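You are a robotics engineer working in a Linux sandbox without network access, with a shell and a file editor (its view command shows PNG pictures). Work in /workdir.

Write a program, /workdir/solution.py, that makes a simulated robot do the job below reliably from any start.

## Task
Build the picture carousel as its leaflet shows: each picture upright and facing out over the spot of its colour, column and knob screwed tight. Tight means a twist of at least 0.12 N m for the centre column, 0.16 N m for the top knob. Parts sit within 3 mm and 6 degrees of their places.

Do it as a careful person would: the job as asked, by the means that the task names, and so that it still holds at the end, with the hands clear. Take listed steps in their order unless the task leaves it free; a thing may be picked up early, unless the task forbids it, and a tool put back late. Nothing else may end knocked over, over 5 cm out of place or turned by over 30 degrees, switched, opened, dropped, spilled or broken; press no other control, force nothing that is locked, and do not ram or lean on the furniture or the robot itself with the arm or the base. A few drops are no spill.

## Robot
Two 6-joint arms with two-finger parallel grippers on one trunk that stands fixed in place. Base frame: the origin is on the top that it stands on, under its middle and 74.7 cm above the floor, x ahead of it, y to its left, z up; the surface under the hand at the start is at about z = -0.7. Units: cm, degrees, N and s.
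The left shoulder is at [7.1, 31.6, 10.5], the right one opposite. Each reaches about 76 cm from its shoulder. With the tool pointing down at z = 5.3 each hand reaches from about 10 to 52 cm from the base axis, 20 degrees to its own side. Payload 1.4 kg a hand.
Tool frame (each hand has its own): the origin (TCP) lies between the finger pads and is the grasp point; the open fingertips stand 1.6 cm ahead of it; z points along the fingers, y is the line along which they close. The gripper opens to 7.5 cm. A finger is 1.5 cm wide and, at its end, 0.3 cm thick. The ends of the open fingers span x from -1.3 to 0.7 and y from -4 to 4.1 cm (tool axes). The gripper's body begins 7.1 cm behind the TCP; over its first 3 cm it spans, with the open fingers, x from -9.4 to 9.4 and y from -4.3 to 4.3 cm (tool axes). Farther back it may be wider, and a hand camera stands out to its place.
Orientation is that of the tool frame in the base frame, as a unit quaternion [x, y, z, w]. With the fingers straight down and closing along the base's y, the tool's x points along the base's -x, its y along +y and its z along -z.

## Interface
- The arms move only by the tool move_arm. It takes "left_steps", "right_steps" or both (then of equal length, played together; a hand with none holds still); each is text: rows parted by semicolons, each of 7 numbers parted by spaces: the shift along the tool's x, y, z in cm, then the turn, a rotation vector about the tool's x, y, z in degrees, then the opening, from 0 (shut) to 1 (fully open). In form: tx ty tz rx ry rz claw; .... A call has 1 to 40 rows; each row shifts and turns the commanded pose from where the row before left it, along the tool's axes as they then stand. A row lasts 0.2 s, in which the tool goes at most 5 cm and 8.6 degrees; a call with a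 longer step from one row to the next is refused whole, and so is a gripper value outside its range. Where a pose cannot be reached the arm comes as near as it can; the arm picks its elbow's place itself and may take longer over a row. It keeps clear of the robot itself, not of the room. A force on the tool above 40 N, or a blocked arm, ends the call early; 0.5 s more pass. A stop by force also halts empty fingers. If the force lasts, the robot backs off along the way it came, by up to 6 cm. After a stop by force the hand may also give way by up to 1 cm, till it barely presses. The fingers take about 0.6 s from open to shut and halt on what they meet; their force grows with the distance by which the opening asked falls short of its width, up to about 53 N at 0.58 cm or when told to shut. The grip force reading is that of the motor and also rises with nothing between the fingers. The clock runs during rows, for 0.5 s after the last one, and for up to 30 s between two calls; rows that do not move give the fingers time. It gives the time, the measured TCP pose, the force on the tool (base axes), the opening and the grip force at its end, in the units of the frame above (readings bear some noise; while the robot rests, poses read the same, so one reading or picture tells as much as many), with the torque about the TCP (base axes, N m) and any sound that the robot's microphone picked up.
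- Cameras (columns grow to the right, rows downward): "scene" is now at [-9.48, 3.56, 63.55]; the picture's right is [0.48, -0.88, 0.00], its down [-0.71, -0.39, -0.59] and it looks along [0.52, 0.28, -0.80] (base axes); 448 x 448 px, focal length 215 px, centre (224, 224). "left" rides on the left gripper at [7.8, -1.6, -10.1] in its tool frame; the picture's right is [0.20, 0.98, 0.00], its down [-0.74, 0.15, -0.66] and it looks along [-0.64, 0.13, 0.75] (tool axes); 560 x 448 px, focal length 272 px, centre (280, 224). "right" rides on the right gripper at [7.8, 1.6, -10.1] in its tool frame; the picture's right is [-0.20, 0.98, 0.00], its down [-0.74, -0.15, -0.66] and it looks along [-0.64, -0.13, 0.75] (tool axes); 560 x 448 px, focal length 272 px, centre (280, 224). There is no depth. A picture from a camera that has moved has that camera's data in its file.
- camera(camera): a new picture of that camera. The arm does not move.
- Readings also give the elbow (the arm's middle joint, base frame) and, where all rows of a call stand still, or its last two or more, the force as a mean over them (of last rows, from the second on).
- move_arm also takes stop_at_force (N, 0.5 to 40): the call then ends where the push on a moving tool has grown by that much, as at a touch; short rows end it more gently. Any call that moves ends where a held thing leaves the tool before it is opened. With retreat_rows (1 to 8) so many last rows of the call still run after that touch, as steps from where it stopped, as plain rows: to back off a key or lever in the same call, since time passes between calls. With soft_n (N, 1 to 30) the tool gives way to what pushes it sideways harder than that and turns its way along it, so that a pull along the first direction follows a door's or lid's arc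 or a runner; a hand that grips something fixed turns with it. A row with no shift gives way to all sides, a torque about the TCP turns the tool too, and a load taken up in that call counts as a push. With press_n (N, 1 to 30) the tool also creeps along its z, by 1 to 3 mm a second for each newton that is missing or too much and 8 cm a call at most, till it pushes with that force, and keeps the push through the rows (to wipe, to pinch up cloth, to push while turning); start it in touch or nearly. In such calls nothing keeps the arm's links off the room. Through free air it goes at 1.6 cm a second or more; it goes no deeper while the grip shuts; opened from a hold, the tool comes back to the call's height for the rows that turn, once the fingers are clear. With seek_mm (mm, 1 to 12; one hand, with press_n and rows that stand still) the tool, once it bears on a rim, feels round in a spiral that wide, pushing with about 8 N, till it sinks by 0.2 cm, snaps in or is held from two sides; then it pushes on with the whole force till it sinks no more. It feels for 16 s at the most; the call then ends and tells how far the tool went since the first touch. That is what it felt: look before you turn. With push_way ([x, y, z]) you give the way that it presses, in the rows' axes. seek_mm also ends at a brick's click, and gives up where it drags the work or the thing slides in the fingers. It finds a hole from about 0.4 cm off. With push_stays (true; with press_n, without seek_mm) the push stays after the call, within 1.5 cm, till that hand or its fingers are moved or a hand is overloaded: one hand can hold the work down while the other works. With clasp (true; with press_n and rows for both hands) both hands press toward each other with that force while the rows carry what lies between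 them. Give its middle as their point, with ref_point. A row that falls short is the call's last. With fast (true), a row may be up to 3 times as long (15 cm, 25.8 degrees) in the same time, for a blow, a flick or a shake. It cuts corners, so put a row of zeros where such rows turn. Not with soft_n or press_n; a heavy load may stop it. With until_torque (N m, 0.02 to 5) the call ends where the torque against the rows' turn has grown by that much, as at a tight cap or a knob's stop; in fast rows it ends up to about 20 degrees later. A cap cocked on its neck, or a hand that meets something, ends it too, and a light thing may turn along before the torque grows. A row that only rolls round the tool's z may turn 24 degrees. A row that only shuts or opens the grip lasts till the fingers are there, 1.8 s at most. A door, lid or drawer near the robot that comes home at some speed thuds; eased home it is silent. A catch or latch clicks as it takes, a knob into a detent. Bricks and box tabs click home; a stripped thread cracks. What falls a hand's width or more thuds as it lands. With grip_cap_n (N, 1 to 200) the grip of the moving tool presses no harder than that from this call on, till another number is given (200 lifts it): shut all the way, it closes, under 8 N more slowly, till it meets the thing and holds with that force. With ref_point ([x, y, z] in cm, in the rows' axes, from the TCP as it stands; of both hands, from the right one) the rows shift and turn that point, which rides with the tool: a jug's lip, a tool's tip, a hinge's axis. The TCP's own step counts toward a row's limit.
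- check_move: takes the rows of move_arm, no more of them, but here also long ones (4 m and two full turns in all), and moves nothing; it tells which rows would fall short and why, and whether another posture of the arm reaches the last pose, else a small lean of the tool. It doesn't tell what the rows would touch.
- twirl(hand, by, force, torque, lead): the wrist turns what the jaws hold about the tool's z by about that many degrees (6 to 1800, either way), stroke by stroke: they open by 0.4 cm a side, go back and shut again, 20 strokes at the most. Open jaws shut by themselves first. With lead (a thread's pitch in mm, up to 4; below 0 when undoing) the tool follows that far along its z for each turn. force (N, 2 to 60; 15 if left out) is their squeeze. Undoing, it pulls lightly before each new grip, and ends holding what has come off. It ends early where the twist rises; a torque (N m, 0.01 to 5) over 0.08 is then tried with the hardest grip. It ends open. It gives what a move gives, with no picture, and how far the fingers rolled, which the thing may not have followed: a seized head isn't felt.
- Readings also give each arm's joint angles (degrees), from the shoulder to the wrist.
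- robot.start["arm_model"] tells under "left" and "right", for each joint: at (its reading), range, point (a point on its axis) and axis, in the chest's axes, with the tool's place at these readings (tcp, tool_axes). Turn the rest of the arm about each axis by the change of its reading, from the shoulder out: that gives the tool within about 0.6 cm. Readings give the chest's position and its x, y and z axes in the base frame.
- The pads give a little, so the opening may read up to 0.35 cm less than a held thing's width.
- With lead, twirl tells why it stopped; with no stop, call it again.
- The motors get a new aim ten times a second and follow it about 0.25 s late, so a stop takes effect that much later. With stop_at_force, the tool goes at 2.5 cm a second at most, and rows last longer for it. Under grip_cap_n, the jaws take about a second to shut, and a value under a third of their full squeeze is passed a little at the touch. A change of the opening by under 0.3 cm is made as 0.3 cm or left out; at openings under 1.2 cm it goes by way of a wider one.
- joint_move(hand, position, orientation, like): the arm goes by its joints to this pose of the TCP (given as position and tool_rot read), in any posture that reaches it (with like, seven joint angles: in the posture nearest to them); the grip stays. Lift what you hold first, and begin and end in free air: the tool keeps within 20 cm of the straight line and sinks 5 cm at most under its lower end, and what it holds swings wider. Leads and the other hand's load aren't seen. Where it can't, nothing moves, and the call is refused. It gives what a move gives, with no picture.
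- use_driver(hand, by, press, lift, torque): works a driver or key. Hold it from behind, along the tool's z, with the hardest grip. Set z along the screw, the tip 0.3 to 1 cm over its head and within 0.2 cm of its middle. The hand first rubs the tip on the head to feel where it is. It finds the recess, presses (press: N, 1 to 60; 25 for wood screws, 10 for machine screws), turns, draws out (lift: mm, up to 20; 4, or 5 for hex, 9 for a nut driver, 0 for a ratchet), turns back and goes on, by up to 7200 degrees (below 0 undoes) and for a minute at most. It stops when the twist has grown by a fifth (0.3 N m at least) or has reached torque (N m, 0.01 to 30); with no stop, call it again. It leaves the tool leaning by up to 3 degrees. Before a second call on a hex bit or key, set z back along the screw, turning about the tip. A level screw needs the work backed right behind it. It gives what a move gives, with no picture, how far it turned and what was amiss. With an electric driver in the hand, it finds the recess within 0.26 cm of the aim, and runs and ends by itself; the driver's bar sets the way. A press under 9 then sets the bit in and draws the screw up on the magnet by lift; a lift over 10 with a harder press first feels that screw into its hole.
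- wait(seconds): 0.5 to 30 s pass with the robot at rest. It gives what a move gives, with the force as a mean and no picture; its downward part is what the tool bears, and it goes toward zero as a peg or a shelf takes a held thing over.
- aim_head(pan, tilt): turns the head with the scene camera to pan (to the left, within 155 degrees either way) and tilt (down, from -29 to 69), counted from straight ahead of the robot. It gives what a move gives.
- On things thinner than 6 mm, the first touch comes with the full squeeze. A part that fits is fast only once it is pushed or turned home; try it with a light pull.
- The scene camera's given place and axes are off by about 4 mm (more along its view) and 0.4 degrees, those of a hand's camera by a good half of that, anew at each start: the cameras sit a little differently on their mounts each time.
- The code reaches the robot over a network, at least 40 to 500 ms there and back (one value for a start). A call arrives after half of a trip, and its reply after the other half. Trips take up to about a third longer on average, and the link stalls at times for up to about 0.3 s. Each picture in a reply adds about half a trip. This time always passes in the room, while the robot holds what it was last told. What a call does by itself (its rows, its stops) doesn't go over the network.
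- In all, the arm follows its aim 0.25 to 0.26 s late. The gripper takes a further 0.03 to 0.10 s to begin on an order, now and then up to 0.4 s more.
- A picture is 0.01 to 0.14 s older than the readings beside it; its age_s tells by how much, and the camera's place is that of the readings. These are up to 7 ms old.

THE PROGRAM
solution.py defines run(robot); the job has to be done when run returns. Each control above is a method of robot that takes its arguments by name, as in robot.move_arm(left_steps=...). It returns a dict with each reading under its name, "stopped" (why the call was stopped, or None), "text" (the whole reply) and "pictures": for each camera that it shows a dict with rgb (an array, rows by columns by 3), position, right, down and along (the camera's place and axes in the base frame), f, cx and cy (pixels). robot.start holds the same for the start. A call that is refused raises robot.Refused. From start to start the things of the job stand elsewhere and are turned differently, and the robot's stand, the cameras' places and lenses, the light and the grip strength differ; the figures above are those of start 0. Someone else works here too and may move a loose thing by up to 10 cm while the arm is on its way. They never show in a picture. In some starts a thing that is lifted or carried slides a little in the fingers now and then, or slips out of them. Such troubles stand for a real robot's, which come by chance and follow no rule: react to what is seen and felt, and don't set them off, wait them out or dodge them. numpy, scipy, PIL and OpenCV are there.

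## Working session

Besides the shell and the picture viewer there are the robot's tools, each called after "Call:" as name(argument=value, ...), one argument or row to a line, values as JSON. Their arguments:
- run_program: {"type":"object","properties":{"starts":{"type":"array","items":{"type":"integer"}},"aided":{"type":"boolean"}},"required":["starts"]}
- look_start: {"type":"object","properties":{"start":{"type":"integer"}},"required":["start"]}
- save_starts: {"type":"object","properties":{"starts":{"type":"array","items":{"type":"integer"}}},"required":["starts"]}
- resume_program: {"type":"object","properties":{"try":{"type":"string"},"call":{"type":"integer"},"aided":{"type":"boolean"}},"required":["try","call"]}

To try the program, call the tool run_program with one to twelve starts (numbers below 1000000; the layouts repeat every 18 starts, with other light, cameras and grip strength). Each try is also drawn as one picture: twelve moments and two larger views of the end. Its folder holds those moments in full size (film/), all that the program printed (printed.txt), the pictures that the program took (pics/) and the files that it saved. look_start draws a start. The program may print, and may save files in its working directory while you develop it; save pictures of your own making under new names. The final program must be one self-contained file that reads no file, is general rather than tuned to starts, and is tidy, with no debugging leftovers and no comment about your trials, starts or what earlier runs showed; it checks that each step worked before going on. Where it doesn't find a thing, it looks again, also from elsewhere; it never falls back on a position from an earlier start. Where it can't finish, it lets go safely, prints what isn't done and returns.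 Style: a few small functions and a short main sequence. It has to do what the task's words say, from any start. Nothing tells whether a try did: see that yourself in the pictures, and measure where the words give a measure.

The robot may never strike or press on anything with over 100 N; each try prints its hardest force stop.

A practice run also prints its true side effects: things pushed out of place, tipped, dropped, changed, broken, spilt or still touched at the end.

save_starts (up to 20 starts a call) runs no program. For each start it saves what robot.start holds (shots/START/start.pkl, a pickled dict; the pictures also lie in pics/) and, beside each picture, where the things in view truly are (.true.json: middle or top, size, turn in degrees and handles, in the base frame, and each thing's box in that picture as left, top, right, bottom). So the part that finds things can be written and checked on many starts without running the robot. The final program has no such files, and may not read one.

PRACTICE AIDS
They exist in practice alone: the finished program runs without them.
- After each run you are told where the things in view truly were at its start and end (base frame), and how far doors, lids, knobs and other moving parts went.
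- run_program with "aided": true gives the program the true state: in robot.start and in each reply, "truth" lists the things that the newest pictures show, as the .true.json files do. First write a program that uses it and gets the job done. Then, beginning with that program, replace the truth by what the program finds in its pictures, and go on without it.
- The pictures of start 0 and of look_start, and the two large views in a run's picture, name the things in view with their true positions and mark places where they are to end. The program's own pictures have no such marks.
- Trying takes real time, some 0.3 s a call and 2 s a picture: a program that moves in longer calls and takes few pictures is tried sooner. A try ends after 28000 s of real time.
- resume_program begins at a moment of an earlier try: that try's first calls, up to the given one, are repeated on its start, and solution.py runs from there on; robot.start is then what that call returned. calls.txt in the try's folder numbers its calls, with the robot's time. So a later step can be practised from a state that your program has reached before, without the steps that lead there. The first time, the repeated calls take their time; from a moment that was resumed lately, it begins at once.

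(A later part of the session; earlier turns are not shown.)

```bash
cd /workdir; cat src/a_math.py src/b_shape.py src/c_parts.py src/d_see.py
```

```text
"""Builds the picture carousel with two arms.

All parts are known shapes whose edges are fitted in the pictures. One Kalman filter holds their
poses together with the errors of the arms and cameras. Lengths are in cm, angles in degrees, and
z = 0 is the table top.
"""
from collections import namedtuple
from contextlib import suppress
from itertools import islice

import cv2
import numpy as np
from numpy.linalg import inv, norm
from scipy.optimize import linear_sum_assignment
from scipy.spatial import ConvexHull
from scipy.spatial.transform import Rotation


class Trouble(Exception):
    """A step did not work out."""
    part = None


class Missing(Trouble):
    def __init__(self, part):
        super().__init__(f"the {part.name} is not where it was")
        self.part = part


# ---------------------------------------------------------------- poses

def rot(axis, degrees):
    angle = np.radians(degrees)
    i, j = {"x": (1, 2), "y": (2, 0), "z": (0, 1)}[axis]
    pose = np.zeros(np.shape(angle) + (4, 4)) + np.eye(4)
    pose[..., i, i] = pose[..., j, j] = np.cos(angle)
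    pose[..., j, i], pose[..., i, j] = np.sin(angle), -np.sin(angle)
    return pose


def shift(x=0.0, y=0.0, z=0.0):
    place = np.stack(np.broadcast_arrays(x, y, z), -1)
    pose = np.zeros(place.shape[:-1] + (4, 4)) + np.eye(4)
    pose[..., :3, 3] = place
    return pose


def to_pose(twist):
    pose = shift(*twist[:3])
    pose[:3, :3] = Rotation.from_rotvec(twist[3:], degrees=True).as_matrix()
    return pose


def to_twist(pose):
    return np.r_[pose[:3, 3], Rotation.from_matrix(pose[:3, :3]).as_rotvec(degrees=True)]


def adjoint(pose):
    """Carries a small twist from the frame at `pose` to the frame that `pose` is given in."""
    turn = pose[:3, :3]
    return np.block([[turn, np.radians(np.cross(pose[:3, 3], turn.T).T)], [np.zeros((3, 3)), turn]])


def apply(pose, points):
    return points @ np.swapaxes(pose[..., :3, :3], -1, -2) + pose[..., None, :3, 3]


def yaw_of(pose):
    return np.degrees(np.arctan2(pose[..., 1, 0], pose[..., 0, 0]))


def tilt_of(pose):
    return np.degrees(np.arccos(np.clip(pose[..., 2, 2], -1, 1)))


def wrap(angle, period=360):
    return (angle + period / 2) % period - period / 2


def unit(vectors):
    return vectors / (norm(vectors, axis=-1, keepdims=True) + 1e-12)


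# ---------------------------------------------------------------- arm kinematics, from the arm's own base

TOOL = shift(16.63, 0, -4.4) @ rot("y", 90)
LINK_MASSES = [(0, (0, 0, 0)), (1.4, (0, 0, 13)), (1.0, (12, 0, 5)), (0.45, (5, 0, 2)), (0.4, (1, 0, 0)), (0.7, (6, 0, -4))]


def links(side, q):
    """The frame and the axis of each joint."""
    chain = [((0, 0, 10.5), "z", -side, 0), ((2, 0, 0), "y", 1, 0), ((0, 0, 26.4), "y", 1, 90),
             ((24.5, 0, 6), "y", 1, 0), ((7.4, 0, 0), "z", side, 90), ((0, 0, 0), "x", -side, 0)]
    frame, result = np.eye(4), []
    for j, (offset, axis, sign, zero) in enumerate(chain):
        frame = frame @ shift(*offset) @ rot(axis, sign * (q[..., j] - zero))
        result.append((frame, sign * frame[..., :3, "xyz".index(axis)]))
    return result


def forward(side, q):
    return links(side, q)[-1][0] @ TOOL


def inverse(side, pose):
    """Joint angles for a tool pose; where it is out of reach the elbow comes out straight."""
    wrist = pose @ inv(TOOL)
    x, y, z = np.moveaxis(wrist[..., :3, 3], -1, 0)
    heading = np.arctan2(y, x)
    turn = rot("z", -np.degrees(heading)) @ wrist
    pitch = np.arctan2(-turn[..., 2, 0], turn[..., 0, 0])
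    out, up = np.hypot(x, y) - 2 - 7.4 * np.cos(pitch), z - 10.5 + 7.4 * np.sin(pitch)
    upper, fore = 26.4, np.hypot(24.5, 6)
    bend = np.arccos(np.clip((out ** 2 + up ** 2 - upper ** 2 - fore ** 2) / (2 * upper * fore), -1, 1))
    shoulder = np.arctan2(out, up) - np.arctan2(fore * np.sin(bend), upper + fore * np.cos(bend))
    elbow = bend + np.arctan2(6, 24.5)
    swing = np.pi / 2 + side * np.arcsin(np.clip(turn[..., 1, 0], -1, 1))
    roll = side * np.arctan2(turn[..., 1, 2], turn[..., 1, 1])
    return np.degrees(np.stack([-side * heading, shoulder, elbow, pitch + np.pi / 2 - shoulder - elbow, swing, roll], -1))


def gravity_torques(side, q):
    mass, moment, torques = 0, 0, []
    for (frame, axis), (kilos, centre) in zip(links(side, q)[::-1], LINK_MASSES[::-1]):
        mass, moment = mass + kilos, moment + kilos * (frame @ [*centre, 1])[..., :3]
        torques.append((np.cross(moment - mass * frame[..., :3, 3], [0, 0, -0.0981]) * axis).sum(-1))
    return np.stack(torques[::-1], -1)


# ---------------------------------------------------------------- shapes

def ring(count, radius, phase=0.0, centre=(0, 0)):
    angle = np.radians(phase + np.arange(count) * 360 / count)
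    return np.c_[np.cos(angle), np.sin(angle)] * radius + centre


def oblong(length, width):
    return np.array([[1, 1], [-1, 1], [-1, -1], [1, -1]]) * [length / 2, width / 2]


def at_height(outline, z):
    return np.c_[outline, np.full(len(outline), z)]


def solid(corners):
    """The planes of a convex body, always sixteen of them."""
    planes = ConvexHull(corners).equations
    return np.resize(planes[np.unique(planes.round(4) + 0.0, axis=0, return_index=True)[1]], (16, 4))


def distance_to(solids, points):
    """About how far each point lies outside the nearest of the solids."""
    heights = points @ solids[..., :3].reshape(-1, 3).T + solids[..., 3].ravel()
    return heights.reshape(*points.shape[:-1], -1, 16).max(-1).min(-1)


class Shape:
    """Convex solids, and samples of their edges: point, direction and the normals of both faces."""

    def __init__(self, period, step=0.5, least=0.33):
        self.period, self.step, self.least = period, step, least  # least: the share of its edges that a close view has to show
        self.edges, self.solids = np.zeros((0, 4, 3)), np.zeros((0, 16, 4))

    def line(self, a, b, one, other):
        count = max(1, int(norm(b - a) / self.step))
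        samples = [[a + (b - a) * (i + 0.7) / (count + 0.4), unit(b - a), one, other] for i in range(count)]
        self.edges = np.concatenate([self.edges, samples])

    def marks(self, outlines, z):
        for outline in outlines:
            corners = at_height(outline, z)
            for a, b in zip(corners, np.roll(corners, -1, 0)):
                self.line(a, b, UP, UP)
        return self

    def dish(self, outline, bottom, top):
        """A dish in one colour shows the foot of its near wall and the top of its far wall."""
        corners = at_height(outline, 0)
        for a, b in zip(corners, np.roll(corners, -1, 0)):
            for z, normal in (bottom, np.cross(b - a, UP)), (top, np.cross(a - b, UP)):
                self.line(a + z * UP, b + z * UP, unit(normal), unit(normal))
        floor = at_height(oblong(*np.ptp(outline, axis=0) - 0.5), 0)
        self.solids = np.array([solid(np.r_[floor, floor + 0.4 * UP])])
        return self

    def prism(self, outline, bottom, top):
        corners, rise = at_height(outline, bottom), UP * (top - bottom)
        normals = unit(np.cross(np.roll(corners, -1, 0) - corners, UP))
        for a, b, normal, before in zip(corners, np.roll(corners, -1, 0), normals, np.roll(normals, 1, 0)):
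            self.line(a, b, normal, -UP)
            self.line(a + rise, b + rise, normal, UP)
            self.line(a, a + rise, normal, before)
        coarse = corners[::-(-len(corners) // 14)]
        self.solids = np.concatenate([self.solids, [solid(np.r_[coarse, coarse + rise])]])
        return self


UP = np.array([0.0, 0.0, 1.0])
COLOURS = {"red": 0, "yellow": 50, "green": 125, "blue": 220, "orange": 25, "purple": 278}  # hues, in the spots' order
SOCKETS, SPOTS, POCKETS = ring(6, 6.61), ring(6, 6.57, 30), ring(3, 4.2)

FOOT = Shape(120).prism(ring(48, 5.99), 0, 2.0).prism(ring(10, 0.4), 2.0, 2.9).marks([ring(14, 0.77, 0, c) for c in POCKETS], 2.0)
GLIDE = Shape(0).prism(ring(14, 0.7), 0.08, 1.02)
TURNTABLE = (Shape(60).prism(ring(6, 8.3), 0, 1.75).prism(ring(24, 1.39), 1.75, 3.5).prism(ring(10, 0.33), 3.5, 4.45)
             .marks([ring(3, 0.92, 180 + 60 * k, c) for k, c in enumerate(SOCKETS)] + [ring(10, 0.53, 0, c) for c in SPOTS], 1.75))
COLUMN = Shape(45, 0.4).prism(ring(8, 1.2, 22.5), 0, 6.95).prism(ring(10, 0.38), 6.95, 10.32)
POST = Shape(120).prism(ring(6, 1.097, 30), 1.02, 9.68).prism(ring(10, 0.13), 9.68, 10.33)
for face in at_height(ring(3, 1), 0):
    for lip in (0.95 * face + 0.19 * np.cross(UP, face), 0.95 * face - 0.19 * np.cross(UP, face)):
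        POST.line(lip + 1.3 * UP, lip + 9 * UP, face, face)
PICTURE = Shape(360).prism(oblong(5.6, 0.3), 0, 8.6)  # it faces along its -y
ROOF = (Shape(60).prism(ring(6, 8.3), 0, 0.6).prism(ring(24, 1.48), 0.6, 1.8)
        .marks([ring(10, 0.39, 0, c) for c in SOCKETS], 0.6).marks([ring(10, 0.42)], 1.8))
COLLAR = Shape(0, least=0.46).prism(ring(20, 1.1), 0, 0.9).marks([ring(10, 0.45)], 0.9)
KNOB = Shape(0, least=0.4).prism(ring(24, 1.29), 0.03, 1.8).marks([ring(24, 1.13)], 1.95)
HOLES, SLOTS = [(x, y) for x in (-2.4, 2.4) for y in (-4.8, 0, 4.8)], [(x, y) for x in (-6.2, 0, 6.2) for y in (-4.4, 4.4)]
POST_RACK = Shape(180, 0.75).prism(oblong(10, 15), 0, 1.6).marks([oblong(1.53, 1.53) + hole for hole in HOLES], 1.6)
PICTURE_RACK = Shape(180, 0.8).prism(oblong(16, 17), 0, 1.6).marks([oblong(0.4, 5.8) + slot for slot in SLOTS], 1.6)
TRAY = Shape(180, 0.8).dish(np.concatenate([ring(12, 0.85, 90 * k, c)[:4] for k, c in enumerate(oblong(6.6, 20.05))]), 0.25, 1.1)
LEAFLET = Shape(360, 1.0).prism(oblong(0.4, 42), 0.3, 30)

OPEN_FINGERS = Shape(0, 0.2)  # their outline, in the tool's frame
for mirror in ([1, 1, 1], [1, -1, 1]):
    corners = np.array([(0.63, 5.89, -4.3), (0.67, 4.53, -1.17), (0.68, 4.03, 1.54), (0.68, 3.75, 1.54), (-0.55, 3.8, 1.62),
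                        (-3.93, 3.64, -3.63)]) * mirror
    for a, b in zip(corners, corners[1:]):
        OPEN_FINGERS.line(a, b, -UP, -UP)
FINGER = np.array([solid([(x, y, z) for z, xs, ys in sections for x in xs for y in ys]) for sections in (
    [(1.7, (-0.6, 0.8), (-0.08, 0.4)), (-1.3, (-2.7, 0.9), (0.0, 0.85))],
    [(-1.3, (-2.7, 0.9), (0.0, 0.9)), (-7.0, (-8.5, 1.3), (0.2, 3.3))])])
PALM = np.array([solid([(x, y, z) for x in (-9.4, 0.6) for y in (-6, 6) for z in (-6.3, -25)])])


# ---------------------------------------------------------------- what is believed

class Belief:
    """A Kalman filter over the errors of everything that has signed up with it."""

    def __init__(self):
        self.covariance, self.owners = np.zeros((0, 0)), []

    def sign_up(self, owner, count):
        size = len(self.covariance)
        self.covariance = np.pad(self.covariance, (0, count))
        self.owners.append(owner)
        return np.arange(size, size + count)

    def forget(self, index, doubt):
        self.covariance[index, :] = self.covariance[:, index] = 0
        self.loosen(index, doubt)

    def loosen(self, index, doubt):
        self.covariance[index, index] += np.square(doubt)

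    def update(self, offset, information, jacobian, spread):
        cross = self.covariance @ jacobian.T
        step = cross @ np.linalg.solve(spread, offset)
        shrink = cross @ information @ inv(np.eye(len(offset)) + spread @ information) @ cross.T
        self.covariance -= (shrink + shrink.T) / 2
        for owner in self.owners:
            owner.correct(step[owner.index])


class Frame:
    """An uncertain pose on another frame, on an arm or, without a parent, on the table."""

    def __init__(self, belief, parent, local, doubt):
        self.belief, self.index = belief, belief.sign_up(self, 6)
        self.put(parent, local, doubt)

    def put(self, parent, local, doubt):
        self.parent, self.local = parent, local
        self.belief.forget(self.index, doubt)

    def loosen(self, doubt):
        self.belief.loosen(self.index, doubt)

    def correct(self, step):
        self.local = self.local @ to_pose(step)

    def pose(self):
        return self.parent.pose() @ self.local if self.parent else self.local

    def jacobian(self):
        jacobian = self.parent.jacobian() if self.parent else np.zeros((6, len(self.belief.covariance)))
        jacobian[:, self.index] = adjoint(self.pose())
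        return jacobian


class Part(Frame):
    def __init__(self, belief, name, shape, parent, local, doubt):
        super().__init__(belief, parent, local, doubt)
        self.name, self.shape, self.origin = name, shape, None

    def family(self):
        """This part and all that rests on it."""
        return [self] + [part for child in self.belief.owners if child.parent is self for part in child.family()]

    def solids(self):
        return self.shape.solids @ inv(self.pose())


# ---------------------------------------------------------------- seeing

def moved(pose, edges):
    edges = edges @ pose[:3, :3].T
    edges[:, 0] += pose[:3, 3]
    return edges


def hidden(points, eye, solids):
    """Which points have a solid between themselves and the eye."""
    near = solids[..., :3] @ points.T + solids[..., 3:] + 0.03
    far = (solids[..., :3] @ eye + solids[..., 3])[..., None]
    crossing = near / (near - far + 1e-12)
    enter = np.where(near > far, crossing, 0).max(1, initial=0)
    leave = np.where(near > far, 1, crossing).min(1, initial=1)
    return (enter < leave).any(0)


def sample(image, pixels):
    return cv2.remap(image, pixels.astype(np.float32), None, cv2.INTER_LINEAR)


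class View:
    """One picture, in which parts are found by their edges."""

    def __init__(self, picture, camera, covered):
        self.camera, self.covered, self.rgb = camera, covered, picture["rgb"]
        self.focal, self.centre = picture["f"], np.array([picture["cx"], picture["cy"]]) - 0.5
        smooth = cv2.GaussianBlur(self.rgb.astype(np.float32), (0, 0), 0.6)
        dx, dy = cv2.Scharr(smooth, -1, 1, 0) / 32, cv2.Scharr(smooth, -1, 0, 1) / 32
        grain = 1.5 + 1.5 * np.median(norm(np.hypot(dx, dy), axis=2))
        self.dx, self.dy = dx / grain, dy / grain
        self.evidence = np.array([self.edges_across(angle) for angle in np.arange(8) * np.pi / 8])

    def edges_across(self, angle):
        across = norm(self.dx * float(np.cos(angle)) + self.dy * float(np.sin(angle)), axis=2)
        along = norm(self.dy * float(np.cos(angle)) - self.dx * float(np.sin(angle)), axis=2)
        strength = np.maximum(across - 1.5 * along, 0) ** 2
        evidence = cv2.GaussianBlur(cv2.dilate(strength / (strength + 1), np.ones((3, 3))), (0, 0), 1.3)
        return np.pad(evidence[1:-1, 1:-1], 1, constant_values=0.2)

    def project(self, points):
        return points[..., :2] / np.maximum(points[..., 2:], 0.5) * self.focal + self.centre

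    def trace(self, pose, edges):
        """Pixels of the edge samples, and the directions across them, for a pose before the camera."""
        pixels = self.project(apply(pose, edges[:, 0]))
        along = self.project(apply(pose, edges[:, 0] + 0.01 * edges[:, 1])) - pixels
        return pixels, along[..., ::-1] * [-1, 1]

    def shows(self, points):
        camera = self.camera.pose()
        pixels = self.project(apply(inv(camera), points))
        inside = ((pixels > 4) & (pixels < np.array(self.rgb.shape[1::-1]) - 5)).all(1)
        inside[inside] = ~self.covered(points[inside], self.camera)
        return inside

    def visible_edges(self, part):
        if part.shape is OPEN_FINGERS:
            return part.shape.edges
        edges = np.concatenate([moved(member.pose(), member.shape.edges) for member in part.family()])
        sight = unit(self.camera.pose()[:3, 3] - edges[:, 0])
        facing = (edges[:, 2:] * sight[:, None]).sum(2) > 0
        bend = (edges[:, 2] * edges[:, 3]).sum(1)
        edges = edges[np.where((bend > 0.8) & (bend < 0.9999), facing[:, 0] != facing[:, 1], facing.any(1))]
        return moved(inv(part.pose()), edges[self.shows(edges[:, 0])])

    def motion(self, pose, edges):
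        """How far each sample moves across its edge, in pixels, for a small twist of the part."""
        points, across = apply(pose, edges[:, 0]), unit(self.trace(pose, edges)[1])
        slope = np.c_[across, -(across * points[:, :2]).sum(1) / points[:, 2]] * self.focal / points[:, 2:] @ pose[:3, :3]
        return np.c_[slope, np.radians(np.cross(edges[:, 0], slope))]

    def rate(self, pose, edges, twists):
        poses = shift(*twists[:, :3].T)
        poses[:, :3, :3] = Rotation.from_rotvec(twists[:, 3:], degrees=True).as_matrix()
        pixels, across = self.trace(pose @ poses, edges)
        column, row = np.moveaxis((pixels + 0.5).astype(int).clip(0, np.array(self.rgb.shape[1::-1]) - 1), -1, 0)
        sector = (np.arctan2(across[..., 1], across[..., 0]) * (8 / np.pi) + 8.5).astype(int) % 8
        return self.evidence[sector, row, column].mean(1)

    def search(self, pose, edges, spread):
        """The twist within the doubt that puts most samples near an edge of the picture."""
        random, root = np.random.default_rng(0), np.linalg.cholesky(spread)
        edges = edges[random.permutation(len(edges))[:110]]
        _, sizes, axes = np.linalg.svd(self.motion(pose, edges) @ root / np.sqrt(len(edges)), full_matrices=False)
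        count = int(np.clip(12 * np.prod(np.maximum(1, 1.2 * sizes)), 100, 60000))
        draws = np.r_[np.zeros((1, 6)), random.normal(size=(count, 6)) * np.minimum(1.3, 2 * sizes)]
        for pixels in (2.5, 1.5, 0.8, 0):
            twists = draws @ axes @ root.T
            scores = np.concatenate([self.rate(pose, edges, chunk) for chunk in np.array_split(twists, len(twists) // 2000 + 1)])
            order = np.argsort(0.003 * (draws ** 2).sum(1) - scores)[:3 + count // 300]
            near = np.repeat(draws[order], 25, 0)
            draws = np.r_[draws[order], near + random.normal(size=near.shape) * np.minimum(pixels / (sizes + 1e-9), np.minimum(0.6, sizes))]
        return twists[order[0]]

    def snap(self, pixels, across, span):
        """Distance from each pixel to the best edge across it, and how clear that edge is."""
        steps = np.arange(-span - 1, span + 1.1, 0.5)
        line = pixels[:, None] + across[:, None] * steps[:, None]
        dx, dy, (nx, ny) = sample(self.dx, line), sample(self.dy, line), across.T[:, :, None, None]
        strength, askew = norm(dx * nx + dy * ny, axis=2), norm(dy * nx - dx * ny, axis=2)
        inner = strength[:, 2:-2]
        clear = (inner >= strength[:, 1:-3]) * (inner > strength[:, 3:-1]) * (inner > 1.5 * askew[:, 2:-2]) * inner ** 2 / (inner ** 2 + 1)
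        best = (clear * inner / (inner + 2) * np.exp(-(steps[2:-2] / span) ** 2)).argmax(1)
        rows = np.arange(len(pixels))
        before, peak, after = strength[rows, best], strength[rows, best + 2], strength[rows, best + 4]
        between = np.clip(0.5 * (before - after) / np.minimum(before - 2 * peak + after, -1e-3), -0.6, 0.6)
        return steps[best + 2] + between, clear[rows, best]

    def refine(self, pose, edges, spread, twist):
        """Pulls the samples onto edges. Gives the share that fits, the twist and its information."""
        for span in (4, 3, 2, 2, 1.5):
            trial = pose @ to_pose(twist)
            pixels, across = self.trace(trial, edges)
            gaps, clear = self.snap(pixels, unit(across), span)
            slopes, step = self.motion(trial, edges), np.zeros(6)
            for _ in range(3):
                weights = clear / (1 + ((gaps - slopes @ step) * 3 / span) ** 2)
                information = slopes.T * weights @ slopes / 0.6 ** 2
                step = np.linalg.solve(information + inv(spread), slopes.T * weights @ gaps / 0.6 ** 2 - inv(spread) @ twist)
            twist = to_twist(to_pose(twist) @ to_pose(step))
        return (clear * np.exp(-(gaps - slopes @ step) ** 2 / 1.5)).mean(), twist, information

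    def match(self, part):
        """The share of the part's visible edges that is found, and the measurement that they give."""
        edges = self.visible_edges(part)
        if len(edges) < 8:
            return 0.0, None
        pose = inv(self.camera.pose()) @ part.pose()
        jacobian = adjoint(inv(part.pose())) @ (part.jacobian() - self.camera.jacobian())
        spread = jacobian @ part.belief.covariance @ jacobian.T + np.diag([0.015] * 3 + [0.1] * 3) ** 2
        sight = inv(pose)[:3, 3] - edges[:, 0].mean(0)
        spread[:3, :3] += np.outer(sight, sight) * (0.15 * norm(sight) / self.focal / (0.2 + norm(edges[:, 0, :2].std(0)))) ** 2
        fits = [self.refine(pose, edges, spread, twist) for twist in (np.zeros(6), self.search(pose, edges, spread))]
        share, twist, information = max(fits, key=lambda fit: fit[0] - 0.004 * fit[1] @ inv(spread) @ fit[1])
        return share, (twist, information, jacobian, spread)

    def fit(self, part, least=0.4):
        """Fits the part, and learns from it if at least that share of its edges is found."""
        share, measurement = self.match(part)
        if share >= least:
            part.belief.update(*measurement)
        return share >= least

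    def pixels(self, points):
        return self.project(apply(inv(self.camera.pose()), points))

    def hue(self, points):
        """The hue at those of the points that are in view; not a number if none is."""
        points = points[self.shows(points)]
        if not len(points):
            return np.nan
        red, green, blue = np.median(sample(self.rgb, self.pixels(points)[None])[0], 0)
        return np.degrees(np.arctan2(np.sqrt(3) * (green - blue), 2 * red - green - blue))

    def end_of_colour(self, points):
        """The number of the point in this row at which the colour of its first quarter ends."""
        strip = sample(self.rgb.astype(np.float32), self.pixels(points)[None])[0] + 10
        tone = np.log(strip / np.median(strip[:len(strip) // 4], 0))
        rough = np.cumsum(np.minimum(norm(tone - 0.6 * tone.mean(1, keepdims=True), axis=1), 0.3) - 0.15).argmin()
        change = np.pad(norm(strip[6:] - strip[:-6], axis=1), 3)
        return np.argmax((1 + change) * (abs(np.arange(len(strip)) - rough - 4) < 8))

    def likeness(self, paint, points, size):
        """How well the colour in a patch of that size around each point fits the paint."""
        image = self.rgb.astype(np.float32) + 4
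        pale = image.min(2)
        red, green, blue = np.moveaxis(np.log(image / image[pale >= np.percentile(pale, 97)].mean(0)), 2, 0)
        tone = np.dstack([red - green, blue - green, (red + green + blue) / 3])
        fits = np.exp(-0.5 * (((tone - paint[0]) / paint[1]) ** 2).sum(2)).astype(np.float32)
        blur = size * self.focal / np.median(norm(points - self.camera.pose()[:3, 3], axis=1))
        return sample(cv2.GaussianBlur(fits, (0, 0), blur), self.pixels(points)[None])[0]
```

```bash
cd /workdir; cat src/e_arm.py src/f_cell.py
```

```text
# ---------------------------------------------------------------- arms

MOUNTS = {"left": [7.785, -1.565, -10.08, -34.40, -27.93, 74.70], "right": [7.875, 1.667, -10.0, -29.58, -36.23, 96.79]}
LOWEST = np.array([-140, -60, 26, -84, 10, -113])
HIGHEST = np.array([165, 112, 150, 85, 170, 113])
STICTION = np.array([0.5, 1.05, 0.9, 1.0, 0.7, 0.75])
SCATTER = np.array([0.15, 0.25, 0.28, 0.28, 0.13, 0.13])
BACKLASH = np.array([0.22, 0.05, 0.02, 0.05, 0.08, 0.07])
WOBBLE = [0.07, 0.06, 0.06, 0.1, 0.08, 0.1]
DRIFT = [0.04, 0.08, 0.08, 0.1, 0.05, 0.05]
STIFFNESS = np.radians([80, 80, 80, 10, 10, 10])  # N m per degree
FULL_GAP = 7.5
SHOULDER = np.array([0, 1.0, 0, 0, 0, 0])
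FINGER_BALLS = np.array([(0.35, 1.3, 0.25), (-0.3, 1.3, 0.25), (0.35, 0.4, 0.35), (-1, 0.4, 0.35), (0.3, -1, 0.5), (-0.9, -1, 0.5),
                         (-2, -1, 0.5), (0.2, -2.6, 0.8), (-1.5, -2.6, 0.8), (-3.2, -2.6, 0.8), (0, -4.5, 1.2), (-2.5, -4.5, 1.2),
                         (-5, -4.6, 1.2), (0, -6, 1.5), (-3, -6, 1.5), (-6, -6, 1.5), (-8.6, -6.4, 1.5)])  # x, z, radius
HAND_BALLS = np.array([(x, y, -8.2, 2) for x in (-7.6, -4.4, -1.2) for y in (-3, 0, 3)]
                      + [(-4.4, 0, -11, 3.5), (-4.4, 0, -16.6, 4.5), (1, 0, -11.3, 1.6), (4.5, 0, -11.2, 1.9)])


class Arm:
    """One arm: where it is told to be (aim), where it reads (q), and how the truth differs from that."""
    parent = None

    def __init__(self, robot, belief, name):
        self.robot, self.belief, self.name, self.side = robot, belief, name, 1 if name == "left" else -1
        self.base = Frame(belief, None, shift(6, 30 * self.side) @ rot("y", -0.9), [1.3, 0.3, 0.6, 0.3, 0.4, 0.2])
        self.camera = Frame(belief, self, to_pose(MOUNTS[name]), [0.16, 0.16, 0.3, 0.22, 0.22, 0.22])
        self.fingers = Part(belief, "fingers", OPEN_FINGERS, self, np.eye(4), np.zeros(6))
        self.flange = Frame(belief, None, np.eye(4), [0.15, 0.1, 0.2, 0, 0, 0])
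        self.grip = Frame(belief, self, np.eye(4), np.zeros(6))
        self.offsets, self.sag, self.wobble = np.zeros(6), np.array([0, 0.05, 0.06, 0.5, 0.7, 0.5]), np.zeros(6)
        self.index = belief.sign_up(self, 18)
        belief.forget(self.index, [0.3, 0.6, 1.2, 3.5, 0.6, 3.5] + [0, 0.03, 0.08, 0.3, 0.4, 0.4] + WOBBLE)
        self.read(robot.start)
        self.aim, self.opening, self.in_step, self.held = self.q, FULL_GAP, False, None
        self.lag = 0.8 * STICTION

    def read(self, reply):
        pose = shift(*reply[self.name + "_position"])
        pose[:3, :3] = Rotation.from_quat(reply[self.name + "_tool_rot"]).as_matrix()
        self.read_pose(pose)
        self.reply, self.gap = reply, reply[self.name + "_finger_gap"]

    def read_pose(self, pose):
        self.q = inverse(self.side, shift(-6, -30 * self.side) @ pose)

    def correct(self, step):
        self.offsets, self.sag, self.wobble = np.array([self.offsets, self.sag, self.wobble]) + step.reshape(3, 6)

    def errors(self, q):
        play = BACKLASH * np.clip((self.aim - self.q) / 0.4, -1, 1)
        return self.offsets + self.sag * gravity_torques(self.side, q) + self.wobble - play

    def pose(self, q=None):
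        """The true pose of the tool, now or at other joint readings."""
        q = self.q if q is None else q
        return self.base.pose() @ forward(self.side, q + self.errors(q)) @ self.flange.local

    def distance(self, pose):
        return norm((pose - self.base.pose())[:2, 3])

    def bearing(self, point):
        return np.degrees(np.arctan2(*(point - self.base.pose()[:3, 3])[1::-1]))

    def solve(self, pose):
        """The joint readings at which the tool truly has this pose."""
        q = inverse(self.side, inv(self.base.pose()) @ pose @ inv(self.flange.local))
        return q - self.errors(q - self.offsets)

    def jacobian(self):
        twists, jacobian = self.joint_twists(self.q, np.zeros(3)), self.base.jacobian()
        jacobian[:, self.index] = np.c_[twists, twists * gravity_torques(self.side, self.q), twists]
        jacobian[:, self.flange.index] = adjoint(self.pose())
        return jacobian

    def solids(self):
        """The gripper, as it hides things from its camera."""
        half = self.gap / 2
        places = [shift(0, half), shift(0, -half) @ np.diag([1, -1, 1, 1])]
        return np.concatenate([PALM] + [FINGER @ inv(place) for place in places]) @ inv(self.pose())

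    def hand_balls(self, q, gap):
        """Centres and radii of balls that cover the hand."""
        x, z, radius = FINGER_BALLS.T
        fingers = [np.c_[x, side * (gap / 2 + radius), z, radius] for side in (-1, 1)]
        balls = np.concatenate(fingers + [HAND_BALLS, [(8.4, -1.6 * self.side, -11, 2.2)]])
        return apply(self.pose(q), balls[:, :3]), balls[:, 3]

    def limb_balls(self, q):
        """The same for the base, the upper arm (seven balls together), the forearm and the wrist."""
        frames = [self.base.pose() @ frame for frame, _ in links(self.side, q)]
        places = {0: [(0, 0, -7), (0, 0, -2)], 1: [(0, 0, z) for z in (0, 6.5, 13, 19.5, 26)],
                  2: [(x, 0, 6) for x in (2, 8, 14, 19, 24.5)], 3: [(3, 0, 4), (7.4, 0, 5)]}
        return np.concatenate([apply(frames[j], np.array(points)) for j, points in places.items()], -2), np.full(14, 4.6)

    def balls(self):
        return [np.concatenate(both) for both in zip(self.hand_balls(self.q, self.gap), self.limb_balls(self.q))]

    def joint_twists(self, q, point):
        """How each joint moves a point of the tool, and turns the tool, per degree."""
        joints = links(self.side, q + self.errors(q))
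        twists = np.array([np.r_[np.radians(np.cross(frame[:3, 3], axis)), axis] for frame, axis in joints]).T
        return adjoint(shift(*-point) @ self.base.pose()) @ twists

    def strain(self, q, point, force, torque=(0, 0, 0)):
        """How far the aim has to lie beyond the soft joints to exert this force and torque at the point."""
        twists = self.joint_twists(q, point)
        return (np.degrees(twists[:3].T) @ force / 100 + twists[3:].T @ torque) / STIFFNESS

    def picture(self):
        picture = self.robot.camera(camera=self.name)["pictures"][self.name]
        self.read_pose(camera_pose(picture) @ inv(to_pose(MOUNTS[self.name])))
        self.wobble = np.zeros(6)
        self.belief.forget(self.index[12:], WOBBLE)
        return picture

    def rows_to(self, aim, pace):
        """Rows along the straight way of the joints, at this share of the top speed."""
        for count in range(1, 400):
            poses = forward(self.side, np.linspace(self.aim, aim, count + 1))
            steps = np.array([to_twist(step) for step in inv(poses[:-1]) @ poses[1:]])
            if norm(steps[:, :3], axis=1).max() < 4.9 * pace and norm(steps[:, 3:], axis=1).max() < 8.5 * pace:
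                break
        self.aim = aim
        return [" ".join(f"{value:.5f}" for value in [*step, self.opening / FULL_GAP]) for step in steps]

    def send(self, aims, pace=1.0):
        """Commands the joints through these aims."""
        rows = [row for aim in aims for row in self.rows_to(np.clip(aim, LOWEST - 2.5, HIGHEST + 2.5), pace)]
        for first in range(0, len(rows), 40):
            with suppress(self.robot.Refused):
                self.read(self.robot.move_arm(**{self.name + "_steps": ";".join(rows[first:first + 40])}, fast=pace > 1))
                if not self.reply["stopped"] and "out of reach" not in self.reply["text"]:
                    continue
            self.aim, self.in_step = self.q, False
            raise Trouble(f"the {self.name} arm was stopped")

    def get_in_step(self):
        """After a stop or a hard push the robot's own aim is unknown; a move by the joints sets it anew."""
        pose = shift(6, 30 * self.side) @ forward(self.side, self.aim)
        with suppress(self.robot.Refused):
            self.read(self.robot.joint_move(hand=self.name, position=pose[:3, 3].tolist(),
                                            orientation=Rotation.from_matrix(pose[:3, :3]).as_quat().tolist(),
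                                            like=np.insert(self.aim, 2, 0).tolist()))
            self.in_step = True

    def move(self, goals, pace=1.0, rest=1):
        """Brings the joint readings through these goals, aiming ahead of them by the joints' friction."""
        aims, last, lead = [], self.q, self.aim - self.q
        for goal in goals:
            lead = np.where(abs(goal - last) > 0.15, 0.8 * STICTION * np.sign(goal - last), np.clip(lead, -STICTION, STICTION))
            aims, last = aims + [goal + lead], goal
        self.send([self.q + aims[0] - goals[0]] * (pace < 1) + aims + aims[-1:] * rest, pace)

    def steady(self):
        """The aim at which elbow and wrist creep least while other joints move."""
        return np.r_[self.aim[:2], self.q[2:] + [-0.3, 0.2, 0, 0]]

    def trim(self, goal, joints):
        """Sets these joints finely: each takes a run-up and stops behind its aim by as much as it last did."""
        run_up = np.where(joints, np.minimum(goal - 1.0 - np.maximum(STICTION, self.lag), self.aim), self.steady())
        aim = np.where(joints, goal + self.lag, self.steady())
        self.send([run_up, *np.linspace(run_up, aim, 4), aim], 0.25)
        self.lag += 0.5 * joints * (np.clip(aim - self.q, -STICTION, 2.5 * STICTION) - self.lag)

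    def open(self, gap):
        self.opening = gap
        self.send([self.aim, self.aim])


def camera_pose(picture):
    pose = shift(*picture["position"])
    pose[:3, :3] = Rotation.from_matrix(np.transpose([picture["right"], picture["down"], picture["along"]])).as_matrix()
    return pose


# ---------------------------------------------------------------- the bench

# A paint is a middle and a spread of log(red / green), log(blue / green) and log(brightness).
BLACK = (-0.03, 0.05, -1.5), (0.1, 0.1, 0.35)
PLATE_WOOD = (0.31, -0.22, -1.0), (0.1, 0.15, 0.5)
ROD_WOOD = (0.42, -0.55, -1.9), (0.18, 0.35, 0.6)
PURPLE = (0.22, 0.34, -1.0), (0.12, 0.14, 0.5)
BLUE = (-0.27, 0.27, -1.0), (0.12, 0.12, 0.35)
# How a thing on the table is found: its paint, the height and size of a patch of that, the share of its edges that
# has to show and, if other kits hold things much like it, the thing near which it is sought.
Look = namedtuple("Look", "paint height size least neighbour", defaults=[None])
NOWHERE = shift(0, 0, -500)
FOLDED, PARKED, LOOKOUT = np.array([[0, -25.0, 95, 70, 90, 0], [0, 40, 42, 80, 90, 0], [0, -8, 84, 84, 90, 0]])


def standing(slide, turn):
    """The doubt about a thing that stands flat on its support."""
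    return [slide, slide, 0.01, 0.05, 0.05, turn]


def sliding(slide, turn):
    return [slide, slide, 0, 0, 0, turn]


def level(pose, z):
    return shift(pose[0, 3], pose[1, 3], z) @ rot("z", yaw_of(pose))


class Bench:
    """The robot and the kit: where everything is, and how the arms get round it."""

    def __init__(self, robot):
        self.robot, self.belief, self.parts, self.glide_heading = robot, Belief(), [], 0
        self.arms = [Arm(robot, self.belief, name) for name in MOUNTS]
        self.head = Frame(self.belief, None, shift(0, 0, 0.5) @ camera_pose(robot.start["pictures"]["scene"]), [0.4, 0.5, 0.7, 0.4, 0.4, 0.4])
        self.leaflet = self.add("leaflet", LEAFLET, None, shift(90))
        self.foot, self.turntable = self.add("foot", FOOT), self.add("turntable", TURNTABLE)
        self.column, self.roof = self.add("column", COLUMN), self.add("roof", ROOF)
        self.tray, self.post_rack = self.add("tray", TRAY), self.add("post rack", POST_RACK)
        self.picture_rack = self.add("picture rack", PICTURE_RACK)
        self.glides = [self.add("glide", GLIDE, self.tray, shift(0, y, 0.4)) for y in (7.7, 4.1, 0.5)]
        self.collar = self.add("collar", COLLAR, self.tray, shift(0, -3.3, 0.4))
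        self.knob = self.add("knob", KNOB, self.tray, shift(0, -7.5, 0.4))
        self.posts = [self.add("post", POST, self.post_rack, shift(*hole, 0.6) @ rot("z", -60)) for hole in HOLES]
        self.pictures = [self.add("picture", PICTURE, self.picture_rack, shift(*slot, 0.4) @ rot("z", -90)) for slot in SLOTS]
        self.looks = {self.picture_rack: Look(PURPLE, 6, 3, 0.45), self.turntable: Look(PLATE_WOOD, 0.4, 4, 0.57),
                      self.roof: Look(PLATE_WOOD, 0.4, 4, 0.55), self.post_rack: Look(ROD_WOOD, 5, 4, 0.4),
                      self.foot: Look(BLACK, 1, 3, 0.5), self.tray: Look(BLUE, 0.4, 3, 0.5, self.picture_rack),
                      self.column: Look(ROD_WOOD, 3.5, 0.8, 0.45, self.post_rack)}

    def add(self, name, shape, parent=None, local=NOWHERE):
        self.parts.append(Part(self.belief, name, shape, parent, local, standing(0.05, 1)))
        return self.parts[-1]

    def other(self, arm):
        return self.arms[arm is self.arms[0]]

    def before_leaflet(self, points):
        """How far the points lie before the leaflet's plane, near which the wall and other leaflets stand."""
        return -apply(inv(self.leaflet.pose()), points)[..., 0]

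    def covered(self, points, camera):
        eye, own = camera.pose()[:3, 3], [arm for arm in self.arms if arm is camera.parent]
        covered = hidden(points, eye, np.concatenate([thing.solids() for thing in self.parts + own]))
        for centres, radii in [arm.balls() for arm in self.arms if arm not in own]:
            rays = unit(points - eye)
            along = np.clip((centres - eye) @ rays.T, 0, norm(points - eye, axis=1))
            covered |= (norm(eye + along[..., None] * rays - centres[:, None], axis=2) < radii[:, None]).any(0)
        return covered

    def look(self, arm):
        return View(arm.picture(), arm.camera, self.covered)

    def overview(self):
        self.head.loosen([0.1] * 6)
        return View(self.robot.camera(camera="scene")["pictures"]["scene"], self.head, self.covered)

    def resting(self, part, place):
        """The pose of a part that stands at this place, on the table or on whatever is there."""
        solids = np.concatenate([other.solids() for other in self.looks if other is not part])
        points = at_height(np.tile(place, (300, 1)), np.arange(300) / 20)
        return shift(*place, points[distance_to(solids, points) < 0.02, 2].max(initial=0))

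    def has_room(self, part, places):
        """Which places are not taken by the leaflet or by the things found so far, and not far from the part's neighbour."""
        look, solids = self.looks[part], np.concatenate([other.solids() for other in self.looks if other is not part])
        near = norm(places - look.neighbour.pose()[:3, 3], axis=-1) < 38 if look.neighbour else True
        return near & (distance_to(solids, places * [1, 1, 0]) > look.size) & (self.before_leaflet(places) > -8)

    def spot(self, view, part):
        """Looks for a part all over the free bench: fits it wherever its colour shows, and keeps the best fit."""
        paint, height, size, least, _ = self.looks[part]
        part.put(None, NOWHERE, np.zeros(6))
        places = at_height(np.mgrid[0:90:1.0, -75:105:1.0].reshape(2, -1).T, height)
        places = places[view.shows(places) & self.has_room(part, places)]
        if not len(places):
            return False
        likeness, edges, finds = view.likeness(paint, places, size), part.shape.edges, []
        for _ in range(12):
            place, colour = places[likeness.argmax()], likeness.max()
            likeness[norm(places - place, axis=1) < 3 + size] = 0
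            part.put(None, shift(*place[:2]), standing(1 + 0.7 * size, part.shape.period / 4))
            for _ in range(2):
                share, measurement = view.match(part)
                if measurement:
                    part.put(None, level(part.local @ to_pose(measurement[0]), 0), standing(0.7, 4))
            seen = view.shows(apply(part.local, edges[edges[:, 3, 2] > edges[:, 3, 2].max() - 0.1, 0])).mean()
            finds.append(((share * min(1, seen / 0.5) + 0.3 * colour) * self.has_room(part, part.local[:3, 3]), part.local))
        score, pose = max(finds, key=lambda find: find[0])
        part.put(None, shift(*pose[:3, 3]) @ rot("z", wrap(yaw_of(pose), part.shape.period)), standing(1.5, 8))
        if score < 0.42 or not view.fit(part, least) or not self.has_room(part, part.local[:3, 3]):
            part.put(None, NOWHERE, np.zeros(6))
        return part.local is not NOWHERE

    def clearance(self, arm, q, gap, skip=(), loaded=False, shyness=0.7):
        """The least distance from the hand and its load to anything else, for each set of joint angles."""
        centres, radii = arm.hand_balls(q, gap)
        if loaded and arm.held:
            load = load_of(arm.held, inv(arm.pose()) @ arm.held.pose())
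            centres, radii = np.concatenate([centres, apply(arm.pose(q), load)], -2), np.r_[radii, np.full(len(load), 0.1)]
        solids = np.concatenate([part.solids() for part in self.parts if part not in skip and part is not arm.held])
        distance = np.min([distance_to(solids, centres), centres[..., 2], self.before_leaflet(centres) + 10], 0) - radii
        limbs, sizes = arm.limb_balls(q)
        own = norm(centres[..., None, :] - limbs[..., None, :7, :], axis=-1) - radii[:, None] - sizes[:7] - shyness
        least = np.where(own.min((-1, -2)) > 0, distance.min(-1), -1)
        mast = np.linspace(np.zeros(3), self.head.pose()[:3, 3], 14), np.linspace(1.5, 6, 14)
        others, other_radii = mast if self.other(arm) in skip else map(np.concatenate, zip(mast, self.other(arm).balls()))
        apart = norm(np.concatenate([centres, limbs], -2)[..., None, :] - others, axis=-1) - np.r_[radii, sizes][:, None] - other_radii - 3
        return np.minimum(least, apart.min((-1, -2)))

    def route(self, arm, goal):
        """A clear way to the goal: the shoulder lifts the arm as far as needed, and lowers it again."""
        lifts = sorted([(a, b) for a in (0, 9, 18, 28, 42) for b in (0, 9, 18, 28, 42)], key=sum)
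        ways = [[arm.q - a * SHOULDER, goal - b * SHOULDER] for a, b in lifts]
        ways += [[a, np.r_[a[0], posture[1:]], np.r_[b[0], posture[1:]], b] for a, b in ways for posture in (FOLDED, a, b)]
        for margin, shyness in ((2.0, 0.6), (2.0, -0.8), (0.8, -0.8)):
            for way in ways:
                path = np.concatenate([np.linspace(a, b, int(abs(b - a).max() / 2.5) + 2) for a, b in zip(way, way[1:])])
                if path[:, 1].min() > LOWEST[1] and self.clearance(arm, path, arm.opening, loaded=True, shyness=shyness).min() > margin:
                    return way + [goal]
        return None

    def travel(self, arm, goal):
        way = self.route(arm, goal)
        if not way:
            raise Trouble(f"there is no clear way for the {arm.name} arm")
        way = [q for q, last in zip(way, [arm.q] + way) if abs(q - last).max() > 1e-6]
        self.belief.loosen(arm.index[:6], DRIFT)
        arm.move(way, 1.0 if arm.held else 1.6, rest=2)
        if not arm.in_step:
            arm.get_in_step()

    def park(self, arm):
        """Folds the arm and swings it out of the way, as far as the wall allows."""
        for heading in (-125, -90, 0):
            goal = np.r_[heading, PARKED[1:]] if heading else FOLDED
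            if self.before_leaflet(arm.hand_balls(np.linspace(FOLDED, goal, 12), FULL_GAP)[0]).min() > 12 or heading == 0:
                if abs(goal - arm.q).max() > 4:
                    self.travel(arm, goal)
                return


def load_of(part, pose):
    """Points that stand for a part with this pose in the hand."""
    return apply(pose, part.shape.edges[::len(part.shape.edges) // 50 + 1, 0])


def effort(q):
    """How awkward these joint angles are; without end beyond the joints' ranges."""
    cost = (q[..., 5] / 100) ** 2 + ((q[..., 4] - 90) / 45) ** 2 + np.exp((q[..., 3] - HIGHEST[3]) / 2) + np.exp((LOWEST[2] - q[..., 2]) / 6)
    return np.where(((q > LOWEST) & (q < HIGHEST)).all(-1), cost, np.inf)


def lifted(arm, q, height):
    """The joint angles from which the shoulder alone lowers the tool by this height to q."""
    return q - np.multiply.outer(np.degrees(np.divide(height, norm(forward(arm.side, q)[:2, 3]) - 2)), SHOULDER)


def blindness(bench, arm, poses, points, skip):
    """For each pose of the tool, the share of the points that parts hide from its camera."""
    eyes = (poses @ arm.camera.local)[..., :3, 3]
    solids = np.concatenate([part.solids() for part in bench.parts if part not in skip])
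    return np.mean([hidden(eyes.reshape(-1, 3), point, solids) for point in points], 0).reshape(eyes.shape[:-1])


def viewpoint(bench, arm, part, used=(), distances=(14,)):
    """Joint angles from which the hand's camera sees the part, unlike those used before; or None."""
    points = np.concatenate([load_of(member, member.pose()) for member in part.family()])
    middle = (points.min(0) + points.max(0)) / 2
    turn, pitch, roll, far = np.reshape(np.meshgrid(range(-40, 41, 20), range(10, 61, 10), range(-60, 61, 30), distances), (4, -1))
    poses = shift(*middle) @ rot("z", arm.bearing(middle) + turn) @ rot("y", 180 - pitch) @ rot("z", roll) @ shift(0.8 * (far - 15), 0, -14)
    q = arm.solve(poses)
    cost = 0.5 * effort(q) + (pitch / 45) ** 2 + far / 30 + 5 * blindness(bench, arm, poses, points[::len(points) // 10 + 1], part.family())
    for before in used:
        cost += 1.5 * np.exp(-(((q - before)[:, 3:] / [40, 25, 60]) ** 2).sum(1))
    for best in np.argsort(cost)[:np.isfinite(cost).sum()]:
        if bench.clearance(arm, lifted(arm, q[best], [0, 4]), FULL_GAP, loaded=True).min() > 2.5 and bench.route(arm, q[best]):
            return q[best]
    return None


def find_leaflet(bench, view):
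    """The leaflet stands behind the tray, leaning back."""
    bench.leaflet.put(None, bench.tray.pose() @ shift(8, 18) @ rot("y", 29), [3, 5, 1.5, 2, 2, 3])
    return view.fit(bench.leaflet)


def outlooks(bench):
    """Yields views of the bench: the scene camera's, those of the hands as they swing over it, and some behind the posts."""
    yield bench.overview()
    for arm in bench.arms:
        for heading in (-75, -40, -5, 30):
            bench.park(bench.other(arm))
            if bench.route(arm, np.r_[heading, LOOKOUT[1:]]):
                bench.travel(arm, np.r_[heading, LOOKOUT[1:]])
                yield bench.look(arm)
    yield from inspect(bench, bench.post_rack, (22,))


def inspect(bench, part, distances=(14, 22)):
    """Yields close views of the part, each from somewhere else."""
    for arm in sorted(bench.arms, key=lambda arm: (bool(arm.held), arm.distance(part.pose()))):
        used, arm.opening = [], 0 if arm.held else FULL_GAP
        bench.park(bench.other(arm))
        while len(used) < 3 and (q := viewpoint(bench, arm, part, used, distances)) is not None:
            used.append(q)
            bench.travel(arm, q)
            yield bench.look(arm)


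def locate(bench, part):
    """Measures a large part from close by. Tells whether it is about where it was believed to be."""
    for view in inspect(bench, part):
        part.loosen(sliding(2, part.shape.period / 3 if part in (bench.foot, bench.column) else 8))
        if view.fit(part, bench.looks[part].least):
            return part is not bench.column or bench.has_room(part, part.pose()[:3, 3])
    return False


def find(bench, part):
    """Looks for a large part from everywhere. If that is in vain, the part is left where it was believed to be."""
    pose = part.pose()
    for view in outlooks(bench):
        if bench.spot(view, part) and locate(bench, part):
            return
    part.put(None, pose, standing(1, 5))


def seek(bench, part):
    """Looks for a small round part in widening circles. Tells whether it was found."""
    centre, twins = part.pose()[:2, 3], [twin for twin in bench.parts if twin.shape is part.shape and twin is not part]

    def rate(view, place):
        share = 0
        for doubt in (1.5, 1.5, 0.3):
            part.put(None, bench.resting(part, place), standing(doubt, 0))
            share, measurement = view.match(part)
            if share < 0.45:
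                return 0, None
            place = apply(part.local, measurement[0][:3])[0, :2]
        whole = len(view.visible_edges(part)) > 0.45 * len(part.shape.edges)
        return share * whole * all(norm(twin.pose()[:2, 3] - place) > 1.2 for twin in twins), part.local

    for middle in [centre, *ring(6, 15, 0, centre), *ring(12, 30, 0, centre)]:
        part.put(None, bench.resting(part, middle), np.zeros(6))
        for view in islice(inspect(bench, part, (22, 28)), 3 if middle is centre else 1):
            share, pose = max((rate(view, middle + step) for step in np.mgrid[-9:10:3, -9:10:3].reshape(2, -1).T), key=lambda find: find[0])
            part.put(None, pose if share > 0.62 else bench.resting(part, middle), standing(0.3, 0))
            if share > 0.62:
                return True
    return False


def survey(bench):
    """Finds the kit, first only as much of it as is needed to park the arms."""
    view = bench.overview()
    if bench.spot(view, bench.picture_rack) and bench.spot(view, bench.tray):
        find_leaflet(bench, view)
    for arm in bench.arms:
        arm.move([arm.q - 15 * SHOULDER, np.r_[arm.q[0], FOLDED[1:]]], 1.6)
        arm.get_in_step()
        bench.park(arm)
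    unseen = list(bench.looks)
    for view in outlooks(bench):
        if not (unseen := [part for part in unseen if not bench.spot(view, part)]):
            break
    else:
        raise Trouble(f"the {unseen[0].name} is nowhere to be seen")
    for arm in bench.arms:
        bench.park(arm)
    find_leaflet(bench, bench.overview())


def calibrate(bench, arm):
    """Looks at the large parts from varied postures, which teaches the filter the arm's errors."""
    large = [bench.turntable, bench.foot, bench.roof, bench.picture_rack, bench.post_rack, bench.tray]
    near = sorted(large[:4], key=lambda part: arm.distance(part.pose()))
    used = []
    for part in [near[0], near[0], near[1], near[0], near[2], near[1], near[0]]:
        q = viewpoint(bench, arm, part, used)
        if q is not None:
            used.append(q)
            bench.travel(arm, q)
            view = bench.look(arm)
            view.fit(arm.fingers, 0.55)
            if view.fit(part, 0.5):
                for other in large:
                    if other is not part and view.shows(apply(other.pose(), other.shape.edges[:, 0])).mean() > 0.35:
                        view.fit(other, 0.5)
    bench.park(arm)
```

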